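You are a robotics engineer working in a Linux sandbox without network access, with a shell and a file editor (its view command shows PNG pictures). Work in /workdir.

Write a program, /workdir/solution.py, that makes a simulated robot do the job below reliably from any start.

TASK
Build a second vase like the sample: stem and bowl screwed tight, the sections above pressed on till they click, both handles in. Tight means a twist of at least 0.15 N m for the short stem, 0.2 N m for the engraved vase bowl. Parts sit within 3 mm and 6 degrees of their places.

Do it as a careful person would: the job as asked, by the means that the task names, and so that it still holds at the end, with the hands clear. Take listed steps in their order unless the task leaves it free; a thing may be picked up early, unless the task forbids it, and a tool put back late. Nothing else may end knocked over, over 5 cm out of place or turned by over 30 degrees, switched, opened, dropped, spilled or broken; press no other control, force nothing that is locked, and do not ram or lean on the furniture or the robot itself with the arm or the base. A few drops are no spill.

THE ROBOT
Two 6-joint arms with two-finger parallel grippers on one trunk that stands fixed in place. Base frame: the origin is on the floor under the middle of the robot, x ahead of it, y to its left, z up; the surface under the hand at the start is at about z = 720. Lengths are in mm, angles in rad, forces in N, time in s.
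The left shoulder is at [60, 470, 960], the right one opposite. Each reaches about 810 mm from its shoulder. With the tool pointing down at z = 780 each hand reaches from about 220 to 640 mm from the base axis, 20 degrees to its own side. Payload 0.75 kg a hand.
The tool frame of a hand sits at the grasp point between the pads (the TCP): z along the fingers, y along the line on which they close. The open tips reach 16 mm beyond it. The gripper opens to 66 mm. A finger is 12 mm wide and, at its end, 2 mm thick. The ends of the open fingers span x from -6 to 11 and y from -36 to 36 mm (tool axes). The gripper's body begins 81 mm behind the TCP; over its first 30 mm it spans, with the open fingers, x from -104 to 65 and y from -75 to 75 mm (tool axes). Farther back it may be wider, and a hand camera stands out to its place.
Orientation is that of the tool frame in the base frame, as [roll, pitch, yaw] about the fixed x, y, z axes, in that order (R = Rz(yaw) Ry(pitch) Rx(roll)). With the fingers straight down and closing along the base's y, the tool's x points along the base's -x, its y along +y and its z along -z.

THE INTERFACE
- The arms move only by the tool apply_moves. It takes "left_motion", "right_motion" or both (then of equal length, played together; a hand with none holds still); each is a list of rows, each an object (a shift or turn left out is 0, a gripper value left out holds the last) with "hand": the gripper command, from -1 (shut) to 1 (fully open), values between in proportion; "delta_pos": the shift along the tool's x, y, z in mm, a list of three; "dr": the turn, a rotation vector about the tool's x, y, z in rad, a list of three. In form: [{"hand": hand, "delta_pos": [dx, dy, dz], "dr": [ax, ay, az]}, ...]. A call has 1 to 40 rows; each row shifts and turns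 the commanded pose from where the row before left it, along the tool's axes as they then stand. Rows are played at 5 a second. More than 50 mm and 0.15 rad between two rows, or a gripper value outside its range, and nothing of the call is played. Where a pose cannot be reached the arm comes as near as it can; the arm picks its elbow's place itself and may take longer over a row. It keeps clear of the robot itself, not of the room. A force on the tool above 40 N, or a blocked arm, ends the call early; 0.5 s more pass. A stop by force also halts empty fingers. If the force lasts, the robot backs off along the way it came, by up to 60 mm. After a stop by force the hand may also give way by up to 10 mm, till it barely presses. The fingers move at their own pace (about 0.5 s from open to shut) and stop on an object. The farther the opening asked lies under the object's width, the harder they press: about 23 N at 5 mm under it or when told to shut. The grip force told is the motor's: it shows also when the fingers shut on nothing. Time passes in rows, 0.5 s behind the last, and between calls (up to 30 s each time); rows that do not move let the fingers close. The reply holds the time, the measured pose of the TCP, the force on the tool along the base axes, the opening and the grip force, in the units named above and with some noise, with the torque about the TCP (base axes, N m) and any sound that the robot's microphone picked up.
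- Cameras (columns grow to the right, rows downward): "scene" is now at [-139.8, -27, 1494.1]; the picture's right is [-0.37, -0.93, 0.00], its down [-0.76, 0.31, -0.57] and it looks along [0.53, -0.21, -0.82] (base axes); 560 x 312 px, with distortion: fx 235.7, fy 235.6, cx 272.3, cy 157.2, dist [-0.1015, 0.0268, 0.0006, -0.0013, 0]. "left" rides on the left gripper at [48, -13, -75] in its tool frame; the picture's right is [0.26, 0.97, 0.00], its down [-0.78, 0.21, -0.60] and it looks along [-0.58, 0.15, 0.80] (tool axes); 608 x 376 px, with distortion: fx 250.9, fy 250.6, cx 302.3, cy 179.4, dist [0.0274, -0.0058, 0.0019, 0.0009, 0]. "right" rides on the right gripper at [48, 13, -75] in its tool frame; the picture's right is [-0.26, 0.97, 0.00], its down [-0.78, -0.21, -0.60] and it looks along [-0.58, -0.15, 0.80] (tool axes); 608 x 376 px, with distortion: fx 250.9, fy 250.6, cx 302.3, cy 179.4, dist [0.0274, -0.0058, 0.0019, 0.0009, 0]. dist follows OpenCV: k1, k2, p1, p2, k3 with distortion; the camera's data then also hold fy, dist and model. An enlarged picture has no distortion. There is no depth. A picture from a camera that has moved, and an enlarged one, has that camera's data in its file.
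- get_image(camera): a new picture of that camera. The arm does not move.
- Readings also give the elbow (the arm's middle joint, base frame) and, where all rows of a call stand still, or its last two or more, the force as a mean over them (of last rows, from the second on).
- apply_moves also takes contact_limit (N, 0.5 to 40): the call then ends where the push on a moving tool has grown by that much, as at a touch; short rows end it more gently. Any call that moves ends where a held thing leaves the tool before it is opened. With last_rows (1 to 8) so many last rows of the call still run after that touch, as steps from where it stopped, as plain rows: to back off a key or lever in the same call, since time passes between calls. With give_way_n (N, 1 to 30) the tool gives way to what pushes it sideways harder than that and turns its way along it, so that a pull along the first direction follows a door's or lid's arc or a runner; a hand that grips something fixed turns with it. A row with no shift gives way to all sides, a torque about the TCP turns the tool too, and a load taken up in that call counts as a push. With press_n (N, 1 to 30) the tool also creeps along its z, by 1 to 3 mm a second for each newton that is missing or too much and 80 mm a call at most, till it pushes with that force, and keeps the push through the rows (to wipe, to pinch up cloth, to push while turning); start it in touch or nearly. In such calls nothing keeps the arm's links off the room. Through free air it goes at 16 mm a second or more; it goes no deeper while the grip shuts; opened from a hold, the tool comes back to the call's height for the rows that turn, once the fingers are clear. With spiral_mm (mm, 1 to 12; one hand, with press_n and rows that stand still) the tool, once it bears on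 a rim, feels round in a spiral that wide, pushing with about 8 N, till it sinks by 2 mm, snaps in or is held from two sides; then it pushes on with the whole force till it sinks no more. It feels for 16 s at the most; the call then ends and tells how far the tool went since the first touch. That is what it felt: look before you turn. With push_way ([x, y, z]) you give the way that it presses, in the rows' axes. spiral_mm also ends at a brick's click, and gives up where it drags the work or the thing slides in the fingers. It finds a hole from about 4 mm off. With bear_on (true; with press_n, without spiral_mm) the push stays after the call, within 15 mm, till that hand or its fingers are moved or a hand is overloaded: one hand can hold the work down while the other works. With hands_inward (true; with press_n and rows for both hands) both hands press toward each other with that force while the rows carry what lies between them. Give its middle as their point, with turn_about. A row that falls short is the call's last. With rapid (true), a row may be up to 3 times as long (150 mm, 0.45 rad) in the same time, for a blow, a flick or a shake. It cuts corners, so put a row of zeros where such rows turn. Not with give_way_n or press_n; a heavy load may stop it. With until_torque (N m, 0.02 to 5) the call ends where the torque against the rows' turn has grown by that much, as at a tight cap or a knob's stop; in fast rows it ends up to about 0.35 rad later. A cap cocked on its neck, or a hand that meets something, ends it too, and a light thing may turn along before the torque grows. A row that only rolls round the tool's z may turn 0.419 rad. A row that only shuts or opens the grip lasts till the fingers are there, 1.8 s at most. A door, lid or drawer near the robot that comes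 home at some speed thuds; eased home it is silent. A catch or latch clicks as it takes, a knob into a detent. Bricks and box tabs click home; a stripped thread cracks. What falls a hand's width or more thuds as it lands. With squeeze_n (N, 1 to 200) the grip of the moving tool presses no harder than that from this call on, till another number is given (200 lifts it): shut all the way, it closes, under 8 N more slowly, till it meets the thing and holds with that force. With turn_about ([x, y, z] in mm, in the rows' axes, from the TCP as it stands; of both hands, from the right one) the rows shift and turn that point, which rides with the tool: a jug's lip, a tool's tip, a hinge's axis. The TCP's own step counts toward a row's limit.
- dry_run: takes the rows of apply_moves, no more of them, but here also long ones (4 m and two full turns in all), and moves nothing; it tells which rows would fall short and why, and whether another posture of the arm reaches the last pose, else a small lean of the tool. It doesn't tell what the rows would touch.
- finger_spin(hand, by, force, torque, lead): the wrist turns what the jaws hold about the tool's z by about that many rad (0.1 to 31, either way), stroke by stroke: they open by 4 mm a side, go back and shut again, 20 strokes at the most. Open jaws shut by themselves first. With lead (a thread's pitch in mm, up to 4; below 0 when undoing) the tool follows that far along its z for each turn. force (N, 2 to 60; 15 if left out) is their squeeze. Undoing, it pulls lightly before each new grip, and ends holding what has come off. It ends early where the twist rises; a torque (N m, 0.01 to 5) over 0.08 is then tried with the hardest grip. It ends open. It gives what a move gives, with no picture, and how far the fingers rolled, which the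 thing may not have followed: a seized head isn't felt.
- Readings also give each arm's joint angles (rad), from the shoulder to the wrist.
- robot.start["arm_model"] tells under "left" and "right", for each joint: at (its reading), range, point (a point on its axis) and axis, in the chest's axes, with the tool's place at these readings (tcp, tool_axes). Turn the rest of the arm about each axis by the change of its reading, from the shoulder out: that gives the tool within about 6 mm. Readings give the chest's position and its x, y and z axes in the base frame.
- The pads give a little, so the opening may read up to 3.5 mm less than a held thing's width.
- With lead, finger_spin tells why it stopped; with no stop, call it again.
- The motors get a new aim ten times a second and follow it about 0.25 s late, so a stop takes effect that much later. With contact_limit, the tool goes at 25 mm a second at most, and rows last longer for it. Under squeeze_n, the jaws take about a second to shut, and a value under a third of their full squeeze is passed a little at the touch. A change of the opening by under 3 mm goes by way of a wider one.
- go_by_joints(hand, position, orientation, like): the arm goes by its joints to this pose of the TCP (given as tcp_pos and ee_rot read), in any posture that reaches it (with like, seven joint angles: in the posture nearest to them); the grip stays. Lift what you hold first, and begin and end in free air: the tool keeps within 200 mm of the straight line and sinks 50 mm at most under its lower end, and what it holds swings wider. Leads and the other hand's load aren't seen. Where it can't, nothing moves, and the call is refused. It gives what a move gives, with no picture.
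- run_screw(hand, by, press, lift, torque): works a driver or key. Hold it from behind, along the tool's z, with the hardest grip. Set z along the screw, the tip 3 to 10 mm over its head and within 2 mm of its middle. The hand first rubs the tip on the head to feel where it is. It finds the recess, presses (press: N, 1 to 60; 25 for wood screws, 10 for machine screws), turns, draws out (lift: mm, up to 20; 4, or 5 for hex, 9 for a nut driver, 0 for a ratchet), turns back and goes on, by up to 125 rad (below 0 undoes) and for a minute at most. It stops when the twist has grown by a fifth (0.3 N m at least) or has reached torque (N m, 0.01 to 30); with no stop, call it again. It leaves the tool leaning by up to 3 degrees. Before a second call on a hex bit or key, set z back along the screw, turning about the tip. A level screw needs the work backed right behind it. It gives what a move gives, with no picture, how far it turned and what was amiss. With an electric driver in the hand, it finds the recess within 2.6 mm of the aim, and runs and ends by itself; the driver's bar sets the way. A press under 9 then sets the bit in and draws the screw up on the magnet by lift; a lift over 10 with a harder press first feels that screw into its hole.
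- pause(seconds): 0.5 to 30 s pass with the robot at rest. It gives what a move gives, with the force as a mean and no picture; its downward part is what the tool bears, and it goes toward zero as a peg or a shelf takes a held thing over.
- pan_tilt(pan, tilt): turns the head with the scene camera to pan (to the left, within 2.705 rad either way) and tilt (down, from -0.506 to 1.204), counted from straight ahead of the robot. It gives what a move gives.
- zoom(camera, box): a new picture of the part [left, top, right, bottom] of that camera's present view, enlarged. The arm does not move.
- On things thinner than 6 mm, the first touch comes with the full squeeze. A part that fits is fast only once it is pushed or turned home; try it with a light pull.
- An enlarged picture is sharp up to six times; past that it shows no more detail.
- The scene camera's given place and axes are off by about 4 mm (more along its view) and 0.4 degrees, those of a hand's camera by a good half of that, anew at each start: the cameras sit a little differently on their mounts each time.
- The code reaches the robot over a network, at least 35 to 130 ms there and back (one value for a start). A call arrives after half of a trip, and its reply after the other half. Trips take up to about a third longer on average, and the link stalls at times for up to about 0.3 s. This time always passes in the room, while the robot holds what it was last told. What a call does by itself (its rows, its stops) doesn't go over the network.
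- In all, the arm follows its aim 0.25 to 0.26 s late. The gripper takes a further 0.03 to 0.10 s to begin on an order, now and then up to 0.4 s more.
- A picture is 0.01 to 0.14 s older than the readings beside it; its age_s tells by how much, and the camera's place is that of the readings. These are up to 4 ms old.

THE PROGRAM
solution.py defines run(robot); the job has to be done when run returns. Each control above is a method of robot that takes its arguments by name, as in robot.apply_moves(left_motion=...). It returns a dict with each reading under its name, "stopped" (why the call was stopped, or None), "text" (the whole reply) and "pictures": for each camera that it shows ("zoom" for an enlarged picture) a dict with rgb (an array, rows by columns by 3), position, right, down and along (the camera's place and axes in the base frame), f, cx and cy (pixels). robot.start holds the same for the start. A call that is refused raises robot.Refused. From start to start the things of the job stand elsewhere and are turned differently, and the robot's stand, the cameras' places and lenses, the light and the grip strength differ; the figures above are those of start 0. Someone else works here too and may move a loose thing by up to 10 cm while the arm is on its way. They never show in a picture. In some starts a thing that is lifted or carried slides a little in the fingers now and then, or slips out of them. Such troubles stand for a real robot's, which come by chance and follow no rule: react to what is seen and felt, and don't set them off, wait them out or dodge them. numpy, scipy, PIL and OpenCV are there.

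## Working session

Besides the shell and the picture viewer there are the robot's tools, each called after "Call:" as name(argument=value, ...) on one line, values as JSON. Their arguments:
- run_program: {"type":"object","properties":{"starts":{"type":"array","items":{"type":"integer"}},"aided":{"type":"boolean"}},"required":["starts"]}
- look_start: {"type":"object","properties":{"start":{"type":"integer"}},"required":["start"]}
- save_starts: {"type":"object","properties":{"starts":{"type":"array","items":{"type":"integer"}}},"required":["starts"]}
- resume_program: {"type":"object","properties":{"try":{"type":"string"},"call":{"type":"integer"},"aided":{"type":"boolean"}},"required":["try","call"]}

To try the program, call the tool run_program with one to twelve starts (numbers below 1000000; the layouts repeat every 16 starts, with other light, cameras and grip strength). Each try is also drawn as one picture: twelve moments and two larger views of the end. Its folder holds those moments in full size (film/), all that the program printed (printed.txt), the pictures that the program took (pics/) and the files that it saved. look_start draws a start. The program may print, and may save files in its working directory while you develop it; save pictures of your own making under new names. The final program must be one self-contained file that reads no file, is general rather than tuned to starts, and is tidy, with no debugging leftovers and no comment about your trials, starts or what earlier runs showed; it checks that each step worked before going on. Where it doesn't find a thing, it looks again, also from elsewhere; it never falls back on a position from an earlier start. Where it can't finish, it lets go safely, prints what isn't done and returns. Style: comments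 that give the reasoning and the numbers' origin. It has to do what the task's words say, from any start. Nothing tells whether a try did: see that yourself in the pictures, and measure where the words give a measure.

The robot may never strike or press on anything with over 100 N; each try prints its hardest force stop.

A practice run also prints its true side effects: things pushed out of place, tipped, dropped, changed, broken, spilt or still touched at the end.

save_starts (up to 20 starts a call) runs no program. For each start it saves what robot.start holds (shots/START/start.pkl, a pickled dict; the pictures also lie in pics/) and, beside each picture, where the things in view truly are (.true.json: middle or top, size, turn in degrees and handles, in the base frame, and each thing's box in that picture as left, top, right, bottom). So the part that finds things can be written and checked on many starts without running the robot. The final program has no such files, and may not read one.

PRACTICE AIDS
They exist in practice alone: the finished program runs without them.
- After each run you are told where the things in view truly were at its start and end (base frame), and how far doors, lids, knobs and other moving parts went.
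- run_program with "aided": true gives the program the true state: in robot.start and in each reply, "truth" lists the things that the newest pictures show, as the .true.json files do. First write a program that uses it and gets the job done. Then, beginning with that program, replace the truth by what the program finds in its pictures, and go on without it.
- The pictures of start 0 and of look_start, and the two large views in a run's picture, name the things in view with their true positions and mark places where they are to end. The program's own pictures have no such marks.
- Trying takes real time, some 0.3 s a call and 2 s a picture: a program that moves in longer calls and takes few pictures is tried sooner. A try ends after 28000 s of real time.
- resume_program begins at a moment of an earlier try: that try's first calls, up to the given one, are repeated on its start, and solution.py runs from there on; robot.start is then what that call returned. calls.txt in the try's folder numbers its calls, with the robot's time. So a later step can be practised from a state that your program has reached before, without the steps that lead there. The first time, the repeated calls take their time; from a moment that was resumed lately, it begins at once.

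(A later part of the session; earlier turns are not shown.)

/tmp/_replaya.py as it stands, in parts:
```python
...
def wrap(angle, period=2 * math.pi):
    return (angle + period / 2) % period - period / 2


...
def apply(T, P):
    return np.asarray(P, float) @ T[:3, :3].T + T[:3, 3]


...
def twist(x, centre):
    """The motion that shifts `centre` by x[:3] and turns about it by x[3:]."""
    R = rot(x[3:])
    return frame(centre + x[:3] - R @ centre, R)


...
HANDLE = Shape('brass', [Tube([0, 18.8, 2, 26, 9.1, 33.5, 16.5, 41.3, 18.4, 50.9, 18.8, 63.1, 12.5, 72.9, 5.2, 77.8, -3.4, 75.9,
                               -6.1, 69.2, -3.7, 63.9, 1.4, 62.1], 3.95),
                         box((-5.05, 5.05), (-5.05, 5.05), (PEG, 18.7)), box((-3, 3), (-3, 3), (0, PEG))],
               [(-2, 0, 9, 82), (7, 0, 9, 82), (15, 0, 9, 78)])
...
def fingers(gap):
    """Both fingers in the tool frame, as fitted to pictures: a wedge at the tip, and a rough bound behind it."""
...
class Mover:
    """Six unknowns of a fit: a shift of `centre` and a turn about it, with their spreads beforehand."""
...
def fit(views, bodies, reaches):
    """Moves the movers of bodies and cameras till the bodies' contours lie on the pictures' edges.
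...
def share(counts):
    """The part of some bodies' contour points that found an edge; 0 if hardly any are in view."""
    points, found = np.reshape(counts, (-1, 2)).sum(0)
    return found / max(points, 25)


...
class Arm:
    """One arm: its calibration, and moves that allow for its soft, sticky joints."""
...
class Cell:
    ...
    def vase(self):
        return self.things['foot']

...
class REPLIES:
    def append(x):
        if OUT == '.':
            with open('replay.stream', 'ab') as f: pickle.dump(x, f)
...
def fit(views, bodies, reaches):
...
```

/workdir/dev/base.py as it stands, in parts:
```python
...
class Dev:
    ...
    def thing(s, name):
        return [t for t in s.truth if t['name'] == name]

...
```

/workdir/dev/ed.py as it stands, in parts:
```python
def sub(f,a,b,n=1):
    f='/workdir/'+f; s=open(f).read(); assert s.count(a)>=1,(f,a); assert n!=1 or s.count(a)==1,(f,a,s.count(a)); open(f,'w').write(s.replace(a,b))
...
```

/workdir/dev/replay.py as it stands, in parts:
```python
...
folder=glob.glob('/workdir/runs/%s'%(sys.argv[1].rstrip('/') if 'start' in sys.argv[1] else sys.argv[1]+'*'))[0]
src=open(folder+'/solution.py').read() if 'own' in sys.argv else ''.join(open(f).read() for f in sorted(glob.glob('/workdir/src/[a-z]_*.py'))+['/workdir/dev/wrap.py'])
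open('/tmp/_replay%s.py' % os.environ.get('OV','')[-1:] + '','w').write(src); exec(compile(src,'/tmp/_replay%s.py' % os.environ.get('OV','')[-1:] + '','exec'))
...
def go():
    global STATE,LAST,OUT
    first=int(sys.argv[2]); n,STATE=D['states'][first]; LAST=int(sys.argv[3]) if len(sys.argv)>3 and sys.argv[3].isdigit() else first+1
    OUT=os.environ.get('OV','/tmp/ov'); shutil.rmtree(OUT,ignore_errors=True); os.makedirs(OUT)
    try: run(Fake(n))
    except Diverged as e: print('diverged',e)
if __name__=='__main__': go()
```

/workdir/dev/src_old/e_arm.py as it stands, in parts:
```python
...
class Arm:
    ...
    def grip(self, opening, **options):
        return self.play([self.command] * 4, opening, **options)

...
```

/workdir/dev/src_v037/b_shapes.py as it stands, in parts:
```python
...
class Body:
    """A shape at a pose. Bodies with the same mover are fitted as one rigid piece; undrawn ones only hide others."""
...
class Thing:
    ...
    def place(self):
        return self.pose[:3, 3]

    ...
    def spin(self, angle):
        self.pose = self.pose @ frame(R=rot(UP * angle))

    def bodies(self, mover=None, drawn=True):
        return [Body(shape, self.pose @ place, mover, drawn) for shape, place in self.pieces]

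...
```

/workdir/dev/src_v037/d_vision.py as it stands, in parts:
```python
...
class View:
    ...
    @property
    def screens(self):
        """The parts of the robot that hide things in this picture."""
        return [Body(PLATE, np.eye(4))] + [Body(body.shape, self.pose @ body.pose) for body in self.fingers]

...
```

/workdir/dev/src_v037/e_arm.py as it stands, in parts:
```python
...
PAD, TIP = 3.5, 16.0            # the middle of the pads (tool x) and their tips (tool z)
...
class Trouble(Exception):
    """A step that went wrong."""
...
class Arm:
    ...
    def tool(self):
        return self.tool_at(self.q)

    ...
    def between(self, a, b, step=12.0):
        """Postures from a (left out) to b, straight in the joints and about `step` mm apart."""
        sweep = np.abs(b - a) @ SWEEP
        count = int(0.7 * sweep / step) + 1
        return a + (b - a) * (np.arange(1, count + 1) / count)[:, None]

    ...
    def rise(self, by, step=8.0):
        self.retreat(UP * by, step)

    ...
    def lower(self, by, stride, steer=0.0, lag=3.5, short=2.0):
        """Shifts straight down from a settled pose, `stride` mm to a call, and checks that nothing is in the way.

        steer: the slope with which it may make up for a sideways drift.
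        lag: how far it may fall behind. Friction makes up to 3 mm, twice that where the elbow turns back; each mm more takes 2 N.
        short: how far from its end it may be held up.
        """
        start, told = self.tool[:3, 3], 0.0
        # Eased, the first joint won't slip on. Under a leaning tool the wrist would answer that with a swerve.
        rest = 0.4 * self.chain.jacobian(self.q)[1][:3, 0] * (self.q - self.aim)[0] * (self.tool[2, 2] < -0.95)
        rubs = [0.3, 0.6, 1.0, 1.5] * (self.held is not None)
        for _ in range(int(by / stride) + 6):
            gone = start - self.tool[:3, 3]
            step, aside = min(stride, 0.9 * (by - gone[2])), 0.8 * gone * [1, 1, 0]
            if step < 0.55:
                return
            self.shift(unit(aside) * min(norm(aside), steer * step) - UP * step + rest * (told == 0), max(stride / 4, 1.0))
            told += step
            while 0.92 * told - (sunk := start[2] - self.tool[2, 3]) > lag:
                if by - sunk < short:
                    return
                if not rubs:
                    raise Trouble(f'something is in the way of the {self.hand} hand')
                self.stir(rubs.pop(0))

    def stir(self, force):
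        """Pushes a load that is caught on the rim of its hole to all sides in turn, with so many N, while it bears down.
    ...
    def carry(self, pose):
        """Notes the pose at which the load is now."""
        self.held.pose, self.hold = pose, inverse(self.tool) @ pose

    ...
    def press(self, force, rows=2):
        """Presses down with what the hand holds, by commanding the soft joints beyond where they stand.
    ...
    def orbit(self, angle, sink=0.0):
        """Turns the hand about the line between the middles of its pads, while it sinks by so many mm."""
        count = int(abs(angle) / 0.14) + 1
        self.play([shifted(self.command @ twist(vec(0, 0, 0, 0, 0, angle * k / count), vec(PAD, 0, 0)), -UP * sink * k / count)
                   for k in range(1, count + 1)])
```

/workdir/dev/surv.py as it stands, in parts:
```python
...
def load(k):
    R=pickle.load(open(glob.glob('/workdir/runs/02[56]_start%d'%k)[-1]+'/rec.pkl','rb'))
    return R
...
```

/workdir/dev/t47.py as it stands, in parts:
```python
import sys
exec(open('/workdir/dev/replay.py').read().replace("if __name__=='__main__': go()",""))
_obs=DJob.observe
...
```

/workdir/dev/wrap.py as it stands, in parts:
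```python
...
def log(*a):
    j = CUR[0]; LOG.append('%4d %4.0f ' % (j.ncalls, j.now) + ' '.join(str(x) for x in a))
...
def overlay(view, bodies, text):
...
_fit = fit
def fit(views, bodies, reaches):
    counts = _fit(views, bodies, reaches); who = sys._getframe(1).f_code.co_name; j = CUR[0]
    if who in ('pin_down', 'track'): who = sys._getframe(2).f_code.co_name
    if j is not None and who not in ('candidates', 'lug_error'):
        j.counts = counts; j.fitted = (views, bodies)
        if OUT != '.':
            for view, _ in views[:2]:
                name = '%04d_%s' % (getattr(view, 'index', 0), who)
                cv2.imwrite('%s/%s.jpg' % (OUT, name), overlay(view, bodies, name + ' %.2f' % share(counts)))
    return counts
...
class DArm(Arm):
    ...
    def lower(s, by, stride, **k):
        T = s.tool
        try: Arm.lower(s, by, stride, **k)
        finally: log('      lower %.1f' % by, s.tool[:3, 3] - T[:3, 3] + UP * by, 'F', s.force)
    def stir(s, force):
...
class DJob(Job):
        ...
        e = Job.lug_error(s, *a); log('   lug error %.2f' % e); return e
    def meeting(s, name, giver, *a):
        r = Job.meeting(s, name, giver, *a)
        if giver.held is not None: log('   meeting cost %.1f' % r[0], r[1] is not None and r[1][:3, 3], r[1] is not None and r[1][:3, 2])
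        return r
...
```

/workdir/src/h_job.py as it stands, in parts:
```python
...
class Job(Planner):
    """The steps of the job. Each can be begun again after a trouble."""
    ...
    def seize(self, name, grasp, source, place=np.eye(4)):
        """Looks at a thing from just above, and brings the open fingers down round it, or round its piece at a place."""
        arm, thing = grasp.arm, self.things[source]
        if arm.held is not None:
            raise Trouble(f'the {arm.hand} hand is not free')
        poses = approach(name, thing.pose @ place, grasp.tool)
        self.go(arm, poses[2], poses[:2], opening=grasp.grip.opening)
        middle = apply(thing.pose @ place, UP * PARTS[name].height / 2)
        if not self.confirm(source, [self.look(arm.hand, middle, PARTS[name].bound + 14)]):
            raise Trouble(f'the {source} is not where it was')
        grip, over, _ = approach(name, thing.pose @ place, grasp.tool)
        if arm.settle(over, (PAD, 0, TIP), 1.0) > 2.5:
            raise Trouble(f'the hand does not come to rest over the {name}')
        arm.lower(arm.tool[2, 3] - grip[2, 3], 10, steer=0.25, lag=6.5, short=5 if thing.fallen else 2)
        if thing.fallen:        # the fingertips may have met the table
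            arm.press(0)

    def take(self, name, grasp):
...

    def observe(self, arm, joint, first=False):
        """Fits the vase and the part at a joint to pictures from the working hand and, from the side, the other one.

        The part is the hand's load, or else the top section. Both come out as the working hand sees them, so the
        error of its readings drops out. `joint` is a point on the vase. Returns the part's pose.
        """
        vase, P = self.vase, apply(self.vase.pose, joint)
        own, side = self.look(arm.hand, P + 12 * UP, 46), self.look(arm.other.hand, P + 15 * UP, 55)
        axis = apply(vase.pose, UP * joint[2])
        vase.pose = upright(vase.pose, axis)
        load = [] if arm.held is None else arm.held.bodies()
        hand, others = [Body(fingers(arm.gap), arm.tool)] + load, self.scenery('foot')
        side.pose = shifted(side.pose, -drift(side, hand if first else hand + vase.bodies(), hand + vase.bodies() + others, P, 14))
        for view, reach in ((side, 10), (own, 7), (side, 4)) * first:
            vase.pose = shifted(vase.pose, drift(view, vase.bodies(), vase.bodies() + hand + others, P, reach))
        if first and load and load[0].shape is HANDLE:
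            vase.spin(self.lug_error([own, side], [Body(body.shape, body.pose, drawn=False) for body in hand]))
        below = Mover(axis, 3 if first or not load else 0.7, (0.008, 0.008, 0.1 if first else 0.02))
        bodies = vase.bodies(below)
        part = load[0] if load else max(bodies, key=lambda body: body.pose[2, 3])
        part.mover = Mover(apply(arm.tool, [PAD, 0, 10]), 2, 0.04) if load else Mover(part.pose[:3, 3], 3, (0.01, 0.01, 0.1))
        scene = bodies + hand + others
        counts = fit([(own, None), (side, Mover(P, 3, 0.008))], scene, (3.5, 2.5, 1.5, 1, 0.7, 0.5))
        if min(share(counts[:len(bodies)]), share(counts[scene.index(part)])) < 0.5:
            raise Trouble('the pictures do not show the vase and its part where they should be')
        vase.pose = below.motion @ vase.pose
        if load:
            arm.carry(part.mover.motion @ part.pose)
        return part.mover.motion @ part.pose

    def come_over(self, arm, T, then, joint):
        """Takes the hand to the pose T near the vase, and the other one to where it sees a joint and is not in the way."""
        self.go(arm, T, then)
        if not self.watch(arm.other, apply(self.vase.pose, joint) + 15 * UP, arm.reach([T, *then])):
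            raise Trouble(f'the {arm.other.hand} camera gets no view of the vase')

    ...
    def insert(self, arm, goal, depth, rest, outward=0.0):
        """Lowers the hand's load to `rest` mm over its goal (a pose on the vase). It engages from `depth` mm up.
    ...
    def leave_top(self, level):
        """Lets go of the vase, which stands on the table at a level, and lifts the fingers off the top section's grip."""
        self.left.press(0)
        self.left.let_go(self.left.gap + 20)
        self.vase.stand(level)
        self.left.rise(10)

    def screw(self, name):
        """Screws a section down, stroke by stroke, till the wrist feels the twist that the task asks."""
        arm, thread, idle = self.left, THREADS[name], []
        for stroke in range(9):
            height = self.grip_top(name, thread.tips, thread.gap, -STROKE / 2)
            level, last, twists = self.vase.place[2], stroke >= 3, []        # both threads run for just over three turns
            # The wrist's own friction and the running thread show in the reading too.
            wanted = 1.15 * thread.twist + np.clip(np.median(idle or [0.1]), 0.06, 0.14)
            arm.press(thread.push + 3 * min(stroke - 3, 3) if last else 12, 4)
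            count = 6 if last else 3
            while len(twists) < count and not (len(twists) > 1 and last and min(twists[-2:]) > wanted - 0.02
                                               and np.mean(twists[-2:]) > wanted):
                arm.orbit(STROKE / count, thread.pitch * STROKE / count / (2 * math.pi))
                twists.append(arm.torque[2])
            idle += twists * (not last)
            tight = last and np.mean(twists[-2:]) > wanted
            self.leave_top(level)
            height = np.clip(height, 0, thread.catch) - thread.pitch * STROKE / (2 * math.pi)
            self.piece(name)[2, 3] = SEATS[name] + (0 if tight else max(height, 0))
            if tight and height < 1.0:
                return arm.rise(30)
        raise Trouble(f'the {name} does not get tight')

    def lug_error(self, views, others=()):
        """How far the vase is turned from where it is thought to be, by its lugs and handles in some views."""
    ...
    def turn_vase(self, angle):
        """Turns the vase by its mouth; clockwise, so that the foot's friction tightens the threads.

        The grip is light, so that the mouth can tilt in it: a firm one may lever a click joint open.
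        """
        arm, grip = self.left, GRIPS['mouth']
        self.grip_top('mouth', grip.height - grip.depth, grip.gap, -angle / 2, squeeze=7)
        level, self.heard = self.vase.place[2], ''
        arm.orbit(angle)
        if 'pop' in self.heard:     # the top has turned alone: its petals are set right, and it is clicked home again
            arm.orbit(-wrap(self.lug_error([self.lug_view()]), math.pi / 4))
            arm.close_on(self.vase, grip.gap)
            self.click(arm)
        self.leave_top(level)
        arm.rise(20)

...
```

```bash
cd /workdir; for d in runs/02[6-9]_* runs/03[0-3]_* runs/037_*; do [ -f $d/log.txt ] && echo "$(basename $d) steps:$(grep -c STEP $d/log.txt) lost:$(grep -c 'TROUBLE.*\(lost its load\|left the tool\)' $d/log.txt) trouble:$(grep -c TROUBLE $d/log.txt) $(grep -c 'The vase is built' $d/printed.txt)"; done | paste - - - | column -t; python3 - <<'E'
import sys; sys.path.insert(0,'/workdir/dev')
from ed import *
sub('src/h_job.py',"""        arm.lower(arm.tool[2, 3] - grip[2, 3], 10, steer=0.25, lag=6.5, short=5 if thing.fallen else 2)
        if thing.fallen:        # the fingertips may have met the table
            arm.press(0)
""","""        if not arm.lower(arm.tool[2, 3] - grip[2, 3], 10, steer=0.25, lag=6.5, short=5) or thing.fallen:
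            arm.press(0)        # round a low part the fingertips may have met the table
""")
sub('src/e_arm.py',"""        short: how far from its end it may be held up.
""","""        short: how far from its end it may be held up. Returns whether it went all the way.
""")
sub('src/e_arm.py',"""            if step < 0.55:
                return
""","""            if step < 0.55:
                return True
""")
sub('src/e_arm.py',"""                if by - sunk < short:
                    return
""","""                if by - sunk < short:
                    return False
""")
sub('src/e_arm.py',"""                self.stir(rubs.pop(0))
""","""                self.stir(rubs.pop(0))
        return False
""")
sub('src/h_job.py',"""        level, self.heard = self.vase.place[2], ''
        arm.orbit(angle)
""","""        place, self.heard = self.vase.place.copy(), ''
        arm.orbit(angle)
""")
sub('src/h_job.py',"""        self.leave_top(level)
        arm.rise(20)
""","""        self.leave_top(place[2])
        self.vase.pose[:3, 3] = place       # it has turned on the spot, whichever way the hand's axis points
        arm.rise(20)
""")
between('src/h_job.py',"""        if first and load and load[0].shape is HANDLE:
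""","""        below = Mover(""","""        handle = bool(load) and load[0].shape is HANDLE
        if first and handle:
            vase.spin(self.lug_error([own, side], [Body(body.shape, body.pose, drawn=False) for body in hand]))
            load[0].pose = self.find_swing(arm, [own, side], 0.3)[1]
""")
sub('src/h_job.py',"""        if load:
            arm.carry(part.mover.motion @ part.pose)
        return""","""        if load:
            arm.carry(part.mover.motion @ part.pose)
        if handle and self.find_swing(arm, [side], 0)[0] < 0.63 - 0.1 * self.whim:     # a right fit matches by 0.7 or more
            raise Trouble('the side view does not show the handle where it should be')
        return""")
sub('src/h_job.py',"""    def observe(self, arm, joint, first=False):
""","""    def find_swing(self, arm, views, reach):
        \"\"\"The match and the pose of a handle that may have swung by `reach` rad about the line between the pads.

        Its own hand's camera hardly shows that; it takes a view from the side.
        \"\"\"
        pivot, fits = apply(arm.tool, [PAD, 0, 10]), []
        others = self.vase.bodies(drawn=False) + [Body(fingers(arm.gap), arm.tool, drawn=False)]
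        for angle in np.arange(-reach, reach + 0.01, 0.05):
            pose, mover = twist(np.r_[0, 0, 0, arm.tool[:3, 1] * angle], pivot) @ arm.held.pose, Mover(pivot, 7 * reach, reach / 15)
            counts = fit([(view, None) for view in views], [Body(HANDLE, pose, mover), *others], (3, 1.5, 1) if reach else (0.5,))
            fits.append((share(counts) - 0.1 * abs(angle), mover.motion @ pose))
        return max(fits, key=lambda pair: pair[0])

    def observe(self, arm, joint, first=False):
""")
E
sed -n '/def observe/,/def come_over/p' src/h_job.py; cat dev/ed.py; sed -n '/^class Body/,/^class Thing/p' src/b_shapes.py
```

```text
    def observe(self, arm, joint, first=False):
        """Fits the vase and the part at a joint to pictures from the working hand and, from the side, the other one.

        The part is the hand's load, or else the top section. Both come out as the working hand sees them, so the
        error of its readings drops out. `joint` is a point on the vase. Returns the part's pose.
        """
        vase, P = self.vase, apply(self.vase.pose, joint)
        own, side = self.look(arm.hand, P + 12 * UP, 46), self.look(arm.other.hand, P + 15 * UP, 55)
        axis = apply(vase.pose, UP * joint[2])
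        vase.pose = upright(vase.pose, axis)
        load = [] if arm.held is None else arm.held.bodies()
        hand, others = [Body(fingers(arm.gap), arm.tool)] + load, self.scenery('foot')
        side.pose = shifted(side.pose, -drift(side, hand if first else hand + vase.bodies(), hand + vase.bodies() + others, P, 14))
        for view, reach in ((side, 10), (own, 7), (side, 4)) * first:
            vase.pose = shifted(vase.pose, drift(view, vase.bodies(), vase.bodies() + hand + others, P, reach))
        handle = bool(load) and load[0].shape is HANDLE
        if first and handle:
            vase.spin(self.lug_error([own, side], [Body(body.shape, body.pose, drawn=False) for body in hand]))
            load[0].pose = self.find_swing(arm, [own, side], 0.3)[1]
        below = Mover(axis, 3 if first or not load else 0.7, (0.008, 0.008, 0.1 if first else 0.02))
        bodies = vase.bodies(below)
        part = load[0] if load else max(bodies, key=lambda body: body.pose[2, 3])
        part.mover = Mover(apply(arm.tool, [PAD, 0, 10]), 2, 0.04) if load else Mover(part.pose[:3, 3], 3, (0.01, 0.01, 0.1))
        scene = bodies + hand + others
        counts = fit([(own, None), (side, Mover(P, 3, 0.008))], scene, (3.5, 2.5, 1.5, 1, 0.7, 0.5))
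        if min(share(counts[:len(bodies)]), share(counts[scene.index(part)])) < 0.5:
            raise Trouble('the pictures do not show the vase and its part where they should be')
        vase.pose = below.motion @ vase.pose
        if load:
            arm.carry(part.mover.motion @ part.pose)
        if handle and self.find_swing(arm, [side], 0)[0] < 0.63 - 0.1 * self.whim:     # a right fit matches by 0.7 or more
            raise Trouble('the side view does not show the handle where it should be')
        return part.mover.motion @ part.pose

    def come_over(self, arm, T, then, joint):
def sub(f,a,b,n=1):
    f='/workdir/'+f; s=open(f).read(); assert s.count(a)>=1,(f,a); assert n!=1 or s.count(a)==1,(f,a,s.count(a)); open(f,'w').write(s.replace(a,b))
def between(f,a,b,new):
    "replaces from the start of a up to (not including) b"
    f='/workdir/'+f; s=open(f).read(); assert s.count(a)==1,(f,a,s.count(a)); i=s.index(a); j=len(s) if b is None else s.index(b,i+1); open(f,'w').write(s[:i]+new+s[j:])
class Body:
    """A shape at a pose. Bodies with the same mover are fitted as one rigid piece; undrawn ones only hide others."""

    def __init__(self, shape, pose, mover=None, drawn=True):
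        self.shape, self.pose, self.mover, self.drawn = shape, pose, mover, drawn


class Thing:bash: column: command not found
```

```bash
cd /workdir; export OMP_NUM_THREADS=1 OPENBLAS_NUM_THREADS=1; python3 - <<'E'
import sys; sys.path.insert(0,'/workdir/dev')
from ed import *
between('src/h_job.py',"    def find_swing(self","    def observe(self",'''    def fit_swing(self, arm, views, angles):
        """The match and the pose of a handle that may have swung about the line between the pads, by about one of the angles."""
        pivot, fits = apply(arm.tool, [PAD, 0, 10]), []
        screens = self.vase.bodies(drawn=False) + [Body(fingers(arm.gap), arm.tool, drawn=False)]
        for angle in angles:
            pose, mover = twist(np.r_[0, 0, 0, arm.tool[:3, 1] * angle], pivot) @ arm.held.pose, Mover(pivot, 2, 0.02)
            counts = fit([(view, None) for view in views], [Body(HANDLE, pose, mover), *screens], (3, 1.5, 1))
            fits.append((share(counts) - 0.1 * abs(angle), mover.motion @ pose))
        return max(fits, key=lambda pair: pair[0])

''')
between('src/h_job.py',"    def fit_swing(self","    def observe(self",'''    def screens(self, arm):
        """The bodies that may hide a load at the vase."""
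        return self.vase.bodies(drawn=False) + [Body(fingers(arm.gap), arm.tool, drawn=False)]

    def find_swing(self, arm, views):
        """The pose of a handle that may have swung about the line between the pads, which only a side view shows well."""
        pivot, fits = apply(arm.tool, [PAD, 0, 10]), []
        for angle in np.arange(-6, 7) * 0.05:
            pose, mover = twist(np.r_[0, 0, 0, arm.tool[:3, 1] * angle], pivot) @ arm.held.pose, Mover(pivot, 2, 0.02)
            counts = fit([(view, None) for view in views], [Body(HANDLE, pose, mover), *self.screens(arm)], (3, 1.5, 1))
            fits.append((share(counts) - 0.1 * abs(angle), mover.motion @ pose))
        return max(fits, key=lambda pair: pair[0])[1]

''')
sub('src/h_job.py',"self.find_swing(arm, [own, side], 0.3)[1]","self.find_swing(arm, [own, side])")
sub('src/h_job.py',"""        if handle and self.find_swing(arm, [side], 0)[0] < 0.63 - 0.1 * self.whim:     # a right fit matches by 0.7 or more
""","""        # In the side view alone a handle matches by 0.7 or more; by 0.6 or less if its peg is fitted to a wrong place.
        if handle and share(fit([(side, Mover(P, 0.1, 0))], arm.held.bodies() + self.screens(arm), (0.5,))) < 0.63 - 0.1 * self.whim:
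""")
sub('dev/wrap.py',"if j is not None and who not in ('candidates', 'lug_error'):","if j is not None and who == 'observe' and len(views) == 1: log('      side match %.2f' % share(counts))\n    elif j is not None and who not in ('candidates', 'lug_error', 'find_swing'):")
sub('dev/wrap.py',"        try: Arm.lower(s, by, stride, **k)\n","        try: return Arm.lower(s, by, stride, **k)\n")
sub('dev/wrap.py',"    def meeting(s, name","    def find_swing(s, arm, views):\n        pose = Job.find_swing(s, arm, views); log('      swing', (pose - arm.held.pose)[:3, 3]); return pose\n    def meeting(s, name")
E
cat > dev/t48.py <<'E'
# re-runs single observes of a recorded run with the new code, while the run itself goes on with its own code
import sys
sys.argv.append('own')
exec(open('/workdir/dev/replay.py').read().replace("if __name__=='__main__': go()",""))
import re,textwrap
new=open('/workdir/src/h_job.py').read(); a=new.index('    def screens(self'); b=new.index('    def come_over(')
ns=dict(globals()); ns['fit']=_fit; exec('class N:\n'+new[a:b],ns)
Job.screens=ns['N'].screens; Job.find_swing=ns['N'].find_swing
_obs=DJob.observe
def obs(s,arm,joint,first=False):
    if arm.held is not None and arm.held.shape is HANDLE and first:
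        q=list(s.robot.queue); n=s.ncalls; V=s.vase.pose.copy(); H=arm.held.pose.copy(); t=time.time()
        def f(views,bodies,r):
            c=_fit(views,bodies,r)
            if len(views)==1 and len(r)==1: print('   side %.2f'%share(c),end=' '); cv2.imwrite('/tmp/sw_%s_%d.jpg'%(sys.argv[1][-2:],s.ncalls),overlay(views[0][0],bodies,'%.2f'%share(c)))
            return c
        ns['fit']=f
        try: ns['N'].observe(s,arm,joint,first); print(sys.argv[1][-2:],s.ncalls,'new: moved',(arm.held.pose-H)[:3,3].round(1),'%.1fs'%(time.time()-t))
        except Trouble as e: print(sys.argv[1][-2:],s.ncalls,'new:',e)
        s.robot.queue=q; s.ncalls=n; s.vase.pose=V; arm.carry(H)
    return _obs(s,arm,joint,first)
DJob.observe=obs
go()
E
(for r in 70 73; do OV=/tmp/ova timeout 100 python3 dev/t48.py 037_start$r 14 15| grep -v 'END\|stopped'; done > /tmp/ra.txt 2>&1 &) ; for r in 67 69 65; do OV=/tmp/ovb timeout 100 python3 dev/t48.py 037_start$r 14 15| grep -v 'END\|stopped'; done; sleep 8; cat /tmp/ra.txt; python3 dev/mont.py /tmp/sw_70*.jpg -c 2 -s 1;  for d in runs/02[6-9]_* runs/03[0-3]_*; do [ -f $d/log.txt ] && echo -n "$(basename $d | sed 's/_start/:/') s$(grep -c STEP $d/log.txt) lost$(grep -c 'TROUBLE.*\(lost its load\|left the tool\)' $d/log.txt) | "; done
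```

```text
   side 0.80 67 713 new: moved [-0.5 -1.1  1.4] 11.5s
   side 0.74 69 681 new: moved [ 1.   1.5 -1.8] 10.3s
   side 0.92 65 738 new: moved [-0.9 -1.  -0.7] 11.2s
668 add_handle (2,) Trouble: the pictures do not show the vase and its part where they should be
70 724 new: the pictures do not show the vase and its part where they should be
724 add_handle (2,) Trouble: the pictures do not show the vase and its part where they should be
   side 0.91 70 731 new: moved [ -0.  -14.1   6.1] 10.1s
   side 0.85 73 744 new: moved [-0.3 -0.8  0.5] 11.1s
027:12 s5 lost0 | 028:0 s17 lost2 | 028:5 s17 lost0 | 029:1 s2 lost0 | 029:10 s17 lost1 | 029:11 s10 lost1 | 029:13 s17 lost0 | 029:14 s3 lost0 | 029:2 s17 lost0 | 029:3 s17 lost0 | 029:4 s11 lost0 | 029:6 s4 lost1 | 029:7 s15 lost0 | 029:8 s17 lost0 | 029:9 s17 lost1 | 031:0 s17 lost1 | 031:1 s15 lost2 | 031:11 s17 lost1 | 031:12 s12 lost0 | 031:14 s17 lost0 | 031:15 s14 lost0 | 031:2 s17 lost1 | 031:3 s6 lost0 | 031:5 s9 lost0 | 031:6 s15 lost0 | 031:7 s17 lost0 | 031:8 s17 lost0 | 032:0 s8 lost0 | 032:12 s17 lost0 | 032:3 s6 lost0 | 032:33 s17 lost0 | 032:36 s2 lost1 | 032:38 s17 lost1 | 032:39 s17 lost0 | 032:41 s17 lost0 | 032:42 s14 lost0 | 032:45 s14 lost2 | 032:46 s17 lost0 | 032:8 s14 lost0 | 033:42 s1 lost0 | 
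```

View /workdir/pics/m.png

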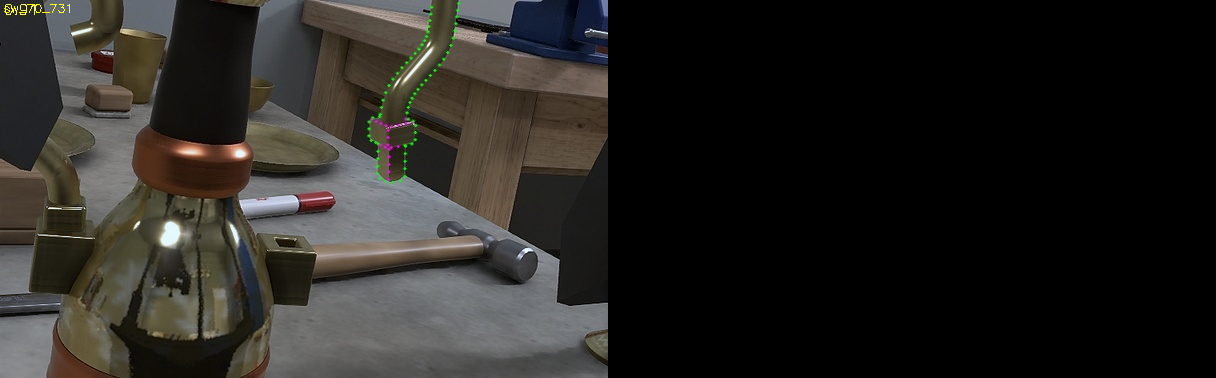

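```bash
cd /workdir; sed -n 125,257p src/g_plan.py; sed -n 250,442p src/d_vision.py
```

```text
                best = grasp._replace(cost=cost) if cost < best.cost else best
        return best

    def onward(self, name, arm):
        """The ways to hold a part from its top, with what it would cost an arm to bring it to the vase or to a resting place."""
        prices, tools = holds(name)
        if name == 'handle':        # the vase is turned to suit the arm
            return prices + 2 * (arm is self.left), tools
        ends = [(2.0, self.resting_places(name))] + ([(0.0, self.seats(name))] if ORDER[len(self.vase.pieces)] == name else [])
        leans = tools[:, 2, 0].round(2)
        for lean in set(leans):
            prices[leans == lean] += min(price + self.best_goal(name, arm, tools[leans == lean][0], goals)[0] for price, goals in ends)
        return prices, tools

    def meeting(self, name, giver, hold, gap, prices, tools):
        """The easiest way to pass a part in the air from a hand, which has it at the pose `hold`, to the other one.

        Returns the cost, the giver's pose, and the one of the tools (poses in the part's frame) that the taker comes to.
        """
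        taker, opening, posts, count = giver.other, GRIPS[name].opening, self.posts(name), 5000
        # The fingers pass between each other, where their balls are 5 mm too big each.
        shutting = np.vstack([hand_balls(width) for width in np.linspace(opening, GRIPS[name].gap, 3)])
        prices = prices + crowding(between_balls(placed(shutting, tools), placed(hand_balls(gap), inverse(hold))) + 10)
        k = self.random.choice(np.argsort(prices)[:12], count)
        part = np.tile(np.eye(4), (count, 1, 1))
        part[:, :3, :3] = Rotation.from_quat(self.random.normal(size=(count, 4))).as_matrix()
        part[:, :3, 3] = self.random.uniform([300, -170, TABLE + 90], [560, 170, TABLE + 340], (count, 3))
        costs, postures = prices[k] + (part[:, 2, 3] - TABLE) / 200, []
        for arm, T, width in ((giver, part @ inverse(hold), gap), (taker, part @ tools[k], opening)):
            q = arm.postures(np.stack([T, T @ frame([0, 0, -75])], 1), loosely=True)
            costs[np.isnan(q).any((1, 2))] = math.inf
            able = costs < math.inf
            if not able.any():
                return math.inf, None, None
            strained = np.maximum(np.c_[0.9 - q[able, :, 2], 0.8 - q[able, :, 4], np.abs(q[able, 0, 3:]) - [1.5, 1.8, 2.5]], 0)
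            costs[able] += 3 * strained.sum(1) + crowding(arm.room(q[able], posts, width).min(1) - 25)
            postures.append(q[:, 0])
        first, second = (arm.balls(q[able]) for arm, q in zip((giver, taker), postures))
        forearms = np.minimum(between_balls(first[:, -5:], second), between_balls(first, second[:, -5:]))
        costs[able] += crowding(forearms - 25)
        best = costs.argmin()
        return costs[best], part[best] @ inverse(hold), tools[k[best]]

    def pickup(self, name):
        """The easiest grasp on a fallen part from which the other hand can take it over."""
        best, grasps = NO_GRASP, self.grasps(name, self.things[name].pose, self.posts(name))
        for arm in self.arms.values():
            onward = self.onward(name, arm.other)
            for grasp in [grasp for grasp in grasps if grasp.arm is arm][:12]:
                if grasp.cost + onward[0].min() + 1 < best.cost:
                    cost = grasp.cost + self.meeting(name, arm, inverse(grasp.tool), grasp.grip.gap, *onward)[0]
                    best = grasp._replace(cost=cost) if cost < best.cost else best
        if best.arm is None:
            raise Trouble(f'no hand can pick up the fallen {name}')
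        return best

    def seats(self, name):
        """The poses in which a section may sit on the vase, each with a cost."""
        seat = self.vase.pose @ frame(UP * SEATS[name])
        if name == 'shoulder':      # best with a lug toward the arm that brings the handles
            seat = seat @ frame(R=rot(UP * (heading(self.right.chain.shoulder - self.vase.place) - heading(seat[:3, 0]))))
            return [(2 * abs(wrap(k * math.pi / 12, math.pi)), T) for k, (_, T) in enumerate(all_round(seat))]
        if name == 'mouth':         # on the sample a petal points along the lugs
            return all_round(seat @ frame(R=self.piece('shoulder')[:3, :3]), 8)
        return all_round(seat)

    @staticmethod
    def tower(site, name):
        """The posts of the vase when a section's turn comes. It wanders by a centimetre while it is screwed."""
        count = ORDER.index(name)
        posts = Thing(KIT['sample'][:count], frame(site)).posts()
        return [(x, y, radius + 10, top) for x, y, radius, top in posts]

    def free_places(self, name, room, posts):
        """Places for a thing with some mm of room to the posts; among the kit, where the table is known to be."""
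        known = np.array([post for thing in self.things.values() for post in thing.posts()] + self.vacated)
        radius = PARTS[name].radius
        front, back = max((known[:, 0] - known[:, 2]).min() + radius + 15, PLATE_EDGE + 95), known[:, 0].max()
        right, left = known[:, 1].min() + radius, known[:, 1].max() + 60
        places = np.array([(x, y, TABLE) for x in np.arange(front, max(back, front + 1), 12) for y in np.arange(right, left, 12)])
        return places[distance(np.c_[places, np.full(len(places), radius)], posts) > room]

    def resting_places(self, name, reserved=()):
        """Poses on the table, with costs, from which a thing is easily taken: parts by the left hand, handles by the right.

        reserved: posts that will be there later.
        """
        thing, posts = self.things[name], self.posts(name) + list(reserved)
        places = self.free_places(name, 22, posts)
        costs = np.linalg.norm(places - thing.place, axis=1) / 500
        if len(places) == 0:
            return []
        if name == 'block':
            poses = np.array([frame(P, thing.pose[:3, :3]) for P in places])
            for _, place in thing.pieces[1:]:
                tools = approach('handle', poses @ place, pinch('handle', math.pi, 0.6))
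                costs += strain(self.right, GRIPS['handle'].opening, tools, posts)[0]
            return [(costs[k], poses[k]) for k in np.argsort(costs)[:60] if costs[k] < math.inf]
        poses = np.array([frame(P, rot(UP * heading(P - self.left.chain.shoulder))) for P in places])
        costs += np.min([2 * lean + strain(self.left, GRIPS[name].opening, approach(name, poses, pinch(name, 0, lean)), posts)[0]
                         for lean in (0, 0.3)], axis=0)
        # Both the easiest places and the easy ones nearest to the right arm, which may have to bring it.
        nearest = costs + np.linalg.norm(places - self.right.chain.shoulder, axis=1) / 40
        chosen = set(np.argsort(costs)[:6]) | set(np.argsort(nearest)[:30:3])
        return [goal for k in chosen if costs[k] < math.inf for goal in all_round(poses[k], 12, costs[k])]

    def on_site(self, name, places):
        """Whether a loose part would have to make way for the foot at each of the places."""
        return np.linalg.norm((places - self.things[name].place)[..., :2], axis=-1) < SHAPES['foot'].radius + SHAPES[name].radius + 16

    def choose_site(self):
        """Where to build: in easy reach of both arms, and so that the growing vase stands in the way of few parts."""
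        foot, places = self.vase, self.free_places('foot', 16, self.posts(*ORDER))
        places = np.vstack([foot.place, places])
        to_left, to_right = (np.linalg.norm((places - arm.chain.shoulder)[:, :2], axis=1) for arm in self.arms.values())
        # Beyond 490 mm the left hand can't stand upright over the mouth, beyond 675 the right can't bring a handle.
        costs = (np.maximum(to_left - 450, 0) + np.maximum(to_right - 630, 0) + 20 * np.maximum(to_left - 485, 0)
                 + 20 * np.maximum(to_right - 670, 0)) / 40 + self.whim * self.random.random(len(places))
        costs += np.maximum(PLATE_EDGE + 115 - places[:, 0], 0) / 25      # the vase wanders, and the table ends near the plate
        costs[0] -= 1.0
        # The left hand has to swing all round while it screws.
        costs += crowding(distance(np.c_[places + UP * 165, 90 + 0 * costs], self.posts(*ORDER)) + 14) * 3
        order = np.argsort(costs)[:120]
        for count, name in enumerate(ORDER[1:], 1):
            grasps = self.grasps(name, self.things[name].pose, self.posts(*ORDER[:count + 1]))[:200:2]
            prices, balls = np.array([grasp.cost for grasp in grasps]), np.array([grasp.balls for grasp in grasps])
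            for k in order:
                if self.on_site(name, places[k]):
                    costs[k] += 1.5 * AWKWARD
                elif grasps:
                    extra = np.min(prices + crowding(distance(balls, self.tower(places[k], name)).min((1, 2)))) - prices[0]
                    costs[k] += min(extra, AWKWARD)     # at worst the part is set aside first
        return places[order[np.argmin(costs[order])]]
    """
    shrink = int(max(reach / 20, view.scale(bodies[0].pose[:3, 3]) / 1.5)) + 1
    steps = np.arange(-int(reach / shrink), int(reach / shrink) + 1)
    shifts = np.stack(np.meshgrid(steps, steps), -1).reshape(-1, 2)
    score, count = np.zeros(len(shifts)), 0
    for body in bodies:
        outline = Outline(view, body, scene, 3 * shrink)
        uv, normal = (outline.uv[outline.rim] + 0.5) / shrink - 0.5, outline.normal[outline.rim]
        if len(uv):
            inner, outer = (sample(view.like(outline.colour, shrink), shifts[:, None] + uv + side * normal) for side in (-1.6, 1.6))
            score += np.sum(np.maximum(inner - outer, -0.2) + 0.15 * inner, axis=1)
            count += len(uv)
    score = score / max(count, 12) - 0.05 * np.sum(shifts ** 2, axis=1) * (shrink / max(reach, 1)) ** 2
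    return shifts[score.argmax()] * shrink, score.max()


def drift(view, bodies, scene, P, reach):
    """How far (mm, up to `reach`, across the view) some bodies near P show from where they are thought to be."""
    shift, score = best_shift(view, bodies, scene, reach * view.scale(P))
    return view.pose[:3, :2] @ shift / view.scale(P) * (score > 0.2)


def track(view, bodies, P, reach):
    """Fits some bodies, as one piece that is up to `reach` mm off the point P, to a view. Returns the match and their motion."""
    mover = Mover(P, reach / 2, 0.08)
    mover.advance(np.r_[drift(view, bodies, bodies, P, reach), 0, 0, 0])
    counts = fit([(view, None)], [Body(body.shape, body.pose, mover) for body in bodies], (max(reach / 3, 4), 3, 2, 1.4, 1))
    return share(counts), mover.motion


# ---------------------------------------------------------------- finding things on the table

def slide_onto(view, thing, others, reach):
    """Slides a thing over the table, by up to `reach` mm, to where the view shows its colours. Returns the score."""
    bodies, P = thing.bodies(), thing.middle
    shift, score = best_shift(view, bodies, bodies + others, reach * view.scale(P))
    thing.pose = shifted(thing.pose, view.ground(view.project(P) + shift, P[2]) - P)
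    return score


def exposure(view, thing, others):
    """The length of a thing's contour that a view shows, and what part that is of the length with nothing in the way."""
    bodies = thing.bodies()
    P = np.concatenate([Outline(view, body, bodies, max(4 * view.scale(thing.middle), 1), False).P for body in bodies])
    count = np.sum(~hidden(P, view.eye, others + view.screens))
    return 4 * count, count / max(len(P), 1)


def best_view(views, thing, others):
    return max(views, key=lambda view: view.scale(thing.middle) * exposure(view, thing, others)[0] ** 3)


def pin_down(views, thing, others):
    """Fits a thing at rest to some views. Returns how well it matches them, from 0 to about 1."""
    tilt = 0.1 if thing.tilted or thing.perched else 0.004
    mover = Mover(thing.middle, (4, 4, 3 if thing.perched else 1), (tilt, tilt, 0.15))
    views = [copy.copy(view) for view in views]     # the first is trusted, the others may be a little off
    cameras = [None] + [Mover(thing.middle, 2, 0.002) for _ in views[1:]]
    counts = fit(list(zip(views, cameras)), thing.bodies(mover) + others, (4, 2.5, 1.5, 1))
    thing.pose = mover.motion @ thing.pose
    bodies = thing.bodies()
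    return share(counts) * np.mean([best_shift(view, bodies, bodies + others, 0)[1] * min(exposure(view, thing, others)[1] / 0.7, 1)
                                    for view in views])


def enough(thing):
    """Right parts match by 0.5 to 0.9 and wrong ones by less; in a stack fewer edges show."""
    return 0.48 if len(thing.pieces) == 1 else 0.3


def spots(view, colour):
    """The pixels round which a view shows most of a colour."""
    mass = cv2.GaussianBlur(view.like(colour, 2), (0, 0), 3)
    peaks = (mass == cv2.dilate(mass, np.ones((13, 13)))) & (mass > 0.25)
    return cv2.connectedComponentsWithStats(np.uint8(peaks))[3][1:] * 2 + 0.5


def turns(fold, radius):
    """Turns about the vertical that move a point at that radius by 16 mm at most: a fit finds the rest."""
    count = int(2 * math.pi / fold * radius / 16) + 1 if fold else 1
    return [rot(UP * 2 * math.pi / max(fold, 1) * k / count) for k in range(count)]


def overlap(thing, others):
    """Whether a thing would stand in one of some others. It may lean on a piece that cannot be mistaken for it."""
    first, colours = np.array(thing.posts()), {shape.colour for shape, _ in thing.pieces}
    for other in others:
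        for shape, place in other.pieces:
            second = np.array(Thing([(shape, place)], other.pose).posts())
            apart = np.linalg.norm(first[:, None, :2] - second[:, :2], axis=-1)
            if (apart < (0.7 if shape.colour in colours else 0.3) * (first[:, None, 2] + second[:, 2])).any():
                return True
    return False


def bright_places(views, colour, level, apart, allowed, others):
    """The places at a level where the views show a colour, each with the view that has it nearest to its middle."""
    seen = [(view, view.ground(uv, level), norm(uv / view.size - 0.5)) for view in views for uv in spots(view, colour)]
    places = []
    for view, P, _ in sorted(seen, key=lambda spot: spot[2]):
        if allowed(P) and all(norm(P - Q) > apart for _, Q in places) \
                and not hidden(P[None] + UP * (level - TABLE), view.eye, others + view.screens)[0]:
            places.append((view, P))
    return places


def rough_poses(views, pieces, known, allowed, tumbled):
    """Poses in which a thing's colours would fill its outline in a view: the best four for each way that it may rest."""
    others = [body for thing in known for body in thing.bodies(drawn=False)]
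    trunk = [piece for piece in pieces if piece[0] is not HANDLE]
    handles = pieces[len(trunk):]
    # One piece's colour leads the search: copper if there is any, since little else has it.
    shape, place = next((piece for piece in trunk if piece[0].colour == 'copper'), trunk[0])
    rests = RESTS[shape] if tumbled and len(pieces) == 1 and shape in RESTS else [np.eye(4)]
    level = TABLE + np.mean([apply(rest @ place, UP * shape.height / 2)[2] for rest in rests])
    places, chosen = bright_places(views, shape.colour, level, 0.5 * shape.radius, allowed, others), []
    for rest in rests:
        rough, full = [], len(chosen) + 4
        for (view, P), R in itertools.product(places, turns(shape.fold, shape.radius) if abs(rest[2, 2]) > 0.99 else turns(1, 45)):
            thing = Thing(trunk, frame([*P[:2], TABLE], R) @ rest)
            rough.append((slide_onto(view, thing, others, max(shape.radius, shape.height / 2) + 8), thing))
        for score, thing in sorted(rough, key=lambda pair: -pair[0]):
            if score > 0.25 and len(chosen) < full and not overlap(thing, known) and all(
                    norm(thing.place - other.place) > 8 or norm(thing.pose[:3, 2] - other.pose[:3, 2]) > 0.25 for other in chosen):
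                chosen.append(Thing(pieces, thing.pose))
    for thing in chosen if handles else []:     # they settle the turn that the rest leaves open
        view = best_view(views, thing, others)
        options = [Thing(handles, thing.pose @ frame(R=R)) for R in (turns(1, 4) if shape.fold else turns(1, 70))]
        thing.pose = max(options, key=lambda o: best_shift(view, o.bodies(), others, 6 * view.scale(o.middle))[1]).pose
    return chosen


def rough_handles(views, known, allowed):
    """The same for a fallen handle: poses in which its middle line would run along a thin streak of unexplained brass."""
    others = [body for thing in known for body in thing.bodies(drawn=False)]
    middle = vec(6, 0, 45)
    spines = (np.vstack([UP * 3, UP * 9, UP * 15, HANDLE.solids[0].path[2::6]]) - middle) @ TUMBLES.swapaxes(1, 2)
    cell, steps, rough = 3.0, np.arange(-32, 33), []        # a grid across the line of sight
    for view in views:
        for _, P in bright_places([view], 'brass', TABLE + 14, 25, allowed, others):
            ray = unit(P - view.eye)
            first = unit(np.cross(ray, view.pose[:3, 0]))
            axes = np.array([first, np.cross(ray, first)])
            grid = P + cell * np.stack(np.meshgrid(steps, steps, indexing='ij'), -1) @ axes
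            beyond = (grid + 60 * unit(grid - view.eye)).reshape(-1, 3)
            explained = hidden(beyond, view.eye, [body for body in others if body.shape.colour == 'brass']).reshape(grid.shape[:2])
            like = sample(view.like('brass'), view.project(grid)) * view.shows(grid)
            streak = cv2.GaussianBlur(like, (0, 0), 0.7) - cv2.GaussianBlur(like, (0, 0), 2.5) - 0.15      # 0.35 on a handle
            streak[cv2.dilate(np.uint8(explained), np.ones((3, 3))) > 0] = -0.03
            flat = spines @ axes.T / cell
            length = np.linalg.norm(np.gradient(flat, axis=1), axis=-1)
            windows = np.lib.stride_tricks.sliding_window_view(streak, (29, 29))
            scores = sum(np.float32(length[:, k, None, None]) * windows[tuple(np.int32(flat[:, k].T + 18.5))] for k in range(flat.shape[1]))
            for k in np.argsort(-scores.max((1, 2)))[:60]:
                shift = np.array(np.unravel_index(scores[k].argmax(), (29, 29))) - 14
                rough.append((scores[k].max() + 0.5 * abs(TUMBLES[k, 2, 1]), view, P + cell * shift @ axes, TUMBLES[k]))
    chosen = []
    for score, view, P, R in sorted(rough, key=lambda entry: -entry[0]):
        for support in (0, BLOCK.height):
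            level = TABLE + support - HANDLE.lowest(R) + R[2] @ middle
            thing = Thing([(HANDLE, np.eye(4))], frame(view.ground(view.project(P), level), R) @ frame(-middle))
            borne = not support or any(other.shape is BLOCK and norm(other.middle - thing.middle) < 65 for other in known)
            if score > 4 and len(chosen) < 16 and borne and all(
                    norm(thing.middle - other.middle) > 8 or norm(rotvec(R.T @ other.pose[:3, :3])) > 0.4 for other in chosen):
                chosen.append(thing)
    return chosen


def candidates(views, pieces, known, allowed, tumbled, jointly):
    """Poses in which the views may show a thing, as (match, thing), each fitted to all views jointly or to the best one."""
    others = [body for thing in known for body in thing.bodies(drawn=False)]
    for thing in rough_handles(views, known, allowed) if pieces[0][0] is HANDLE else rough_poses(views, pieces, known, allowed, tumbled):
        view = best_view(views, thing, others)
        yield pin_down([view] + [other for other in views if jointly and other is not view], thing, others), thing


def search(views, wanted, known, allowed, tumbled, jointly):
    """Finds the wanted things (name: pieces) in the views, beside the known ones. The best matches are given out first.

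    allowed: tells the places to search. tumbled: whether parts may have fallen over.
    jointly: whether the views are close-ups of one place; they never all match as well as the best alone.
    """
    found = {}
    # The big things come first, so that their brass is not taken for loose parts.
    for names in [[name] for name in wanted if len(wanted[name]) > 1] + [[name for name in wanted if len(wanted[name]) == 1]]:
        matches = [(*match, name) for name in names
                   for match in candidates(views, wanted[name], known + list(found.values()), allowed, tumbled, jointly)]
        # Round parts look much the same however they lie, and most land on their base.
        for match, thing, name in sorted(matches, key=lambda entry: 0.08 * entry[1].tilted - entry[0]):
            if match > enough(thing) - 0.13 * jointly and name not in found \
                    and (thing.shape is HANDLE or not overlap(thing, known + list(found.values()))):
                found[name] = thing
    return found
```

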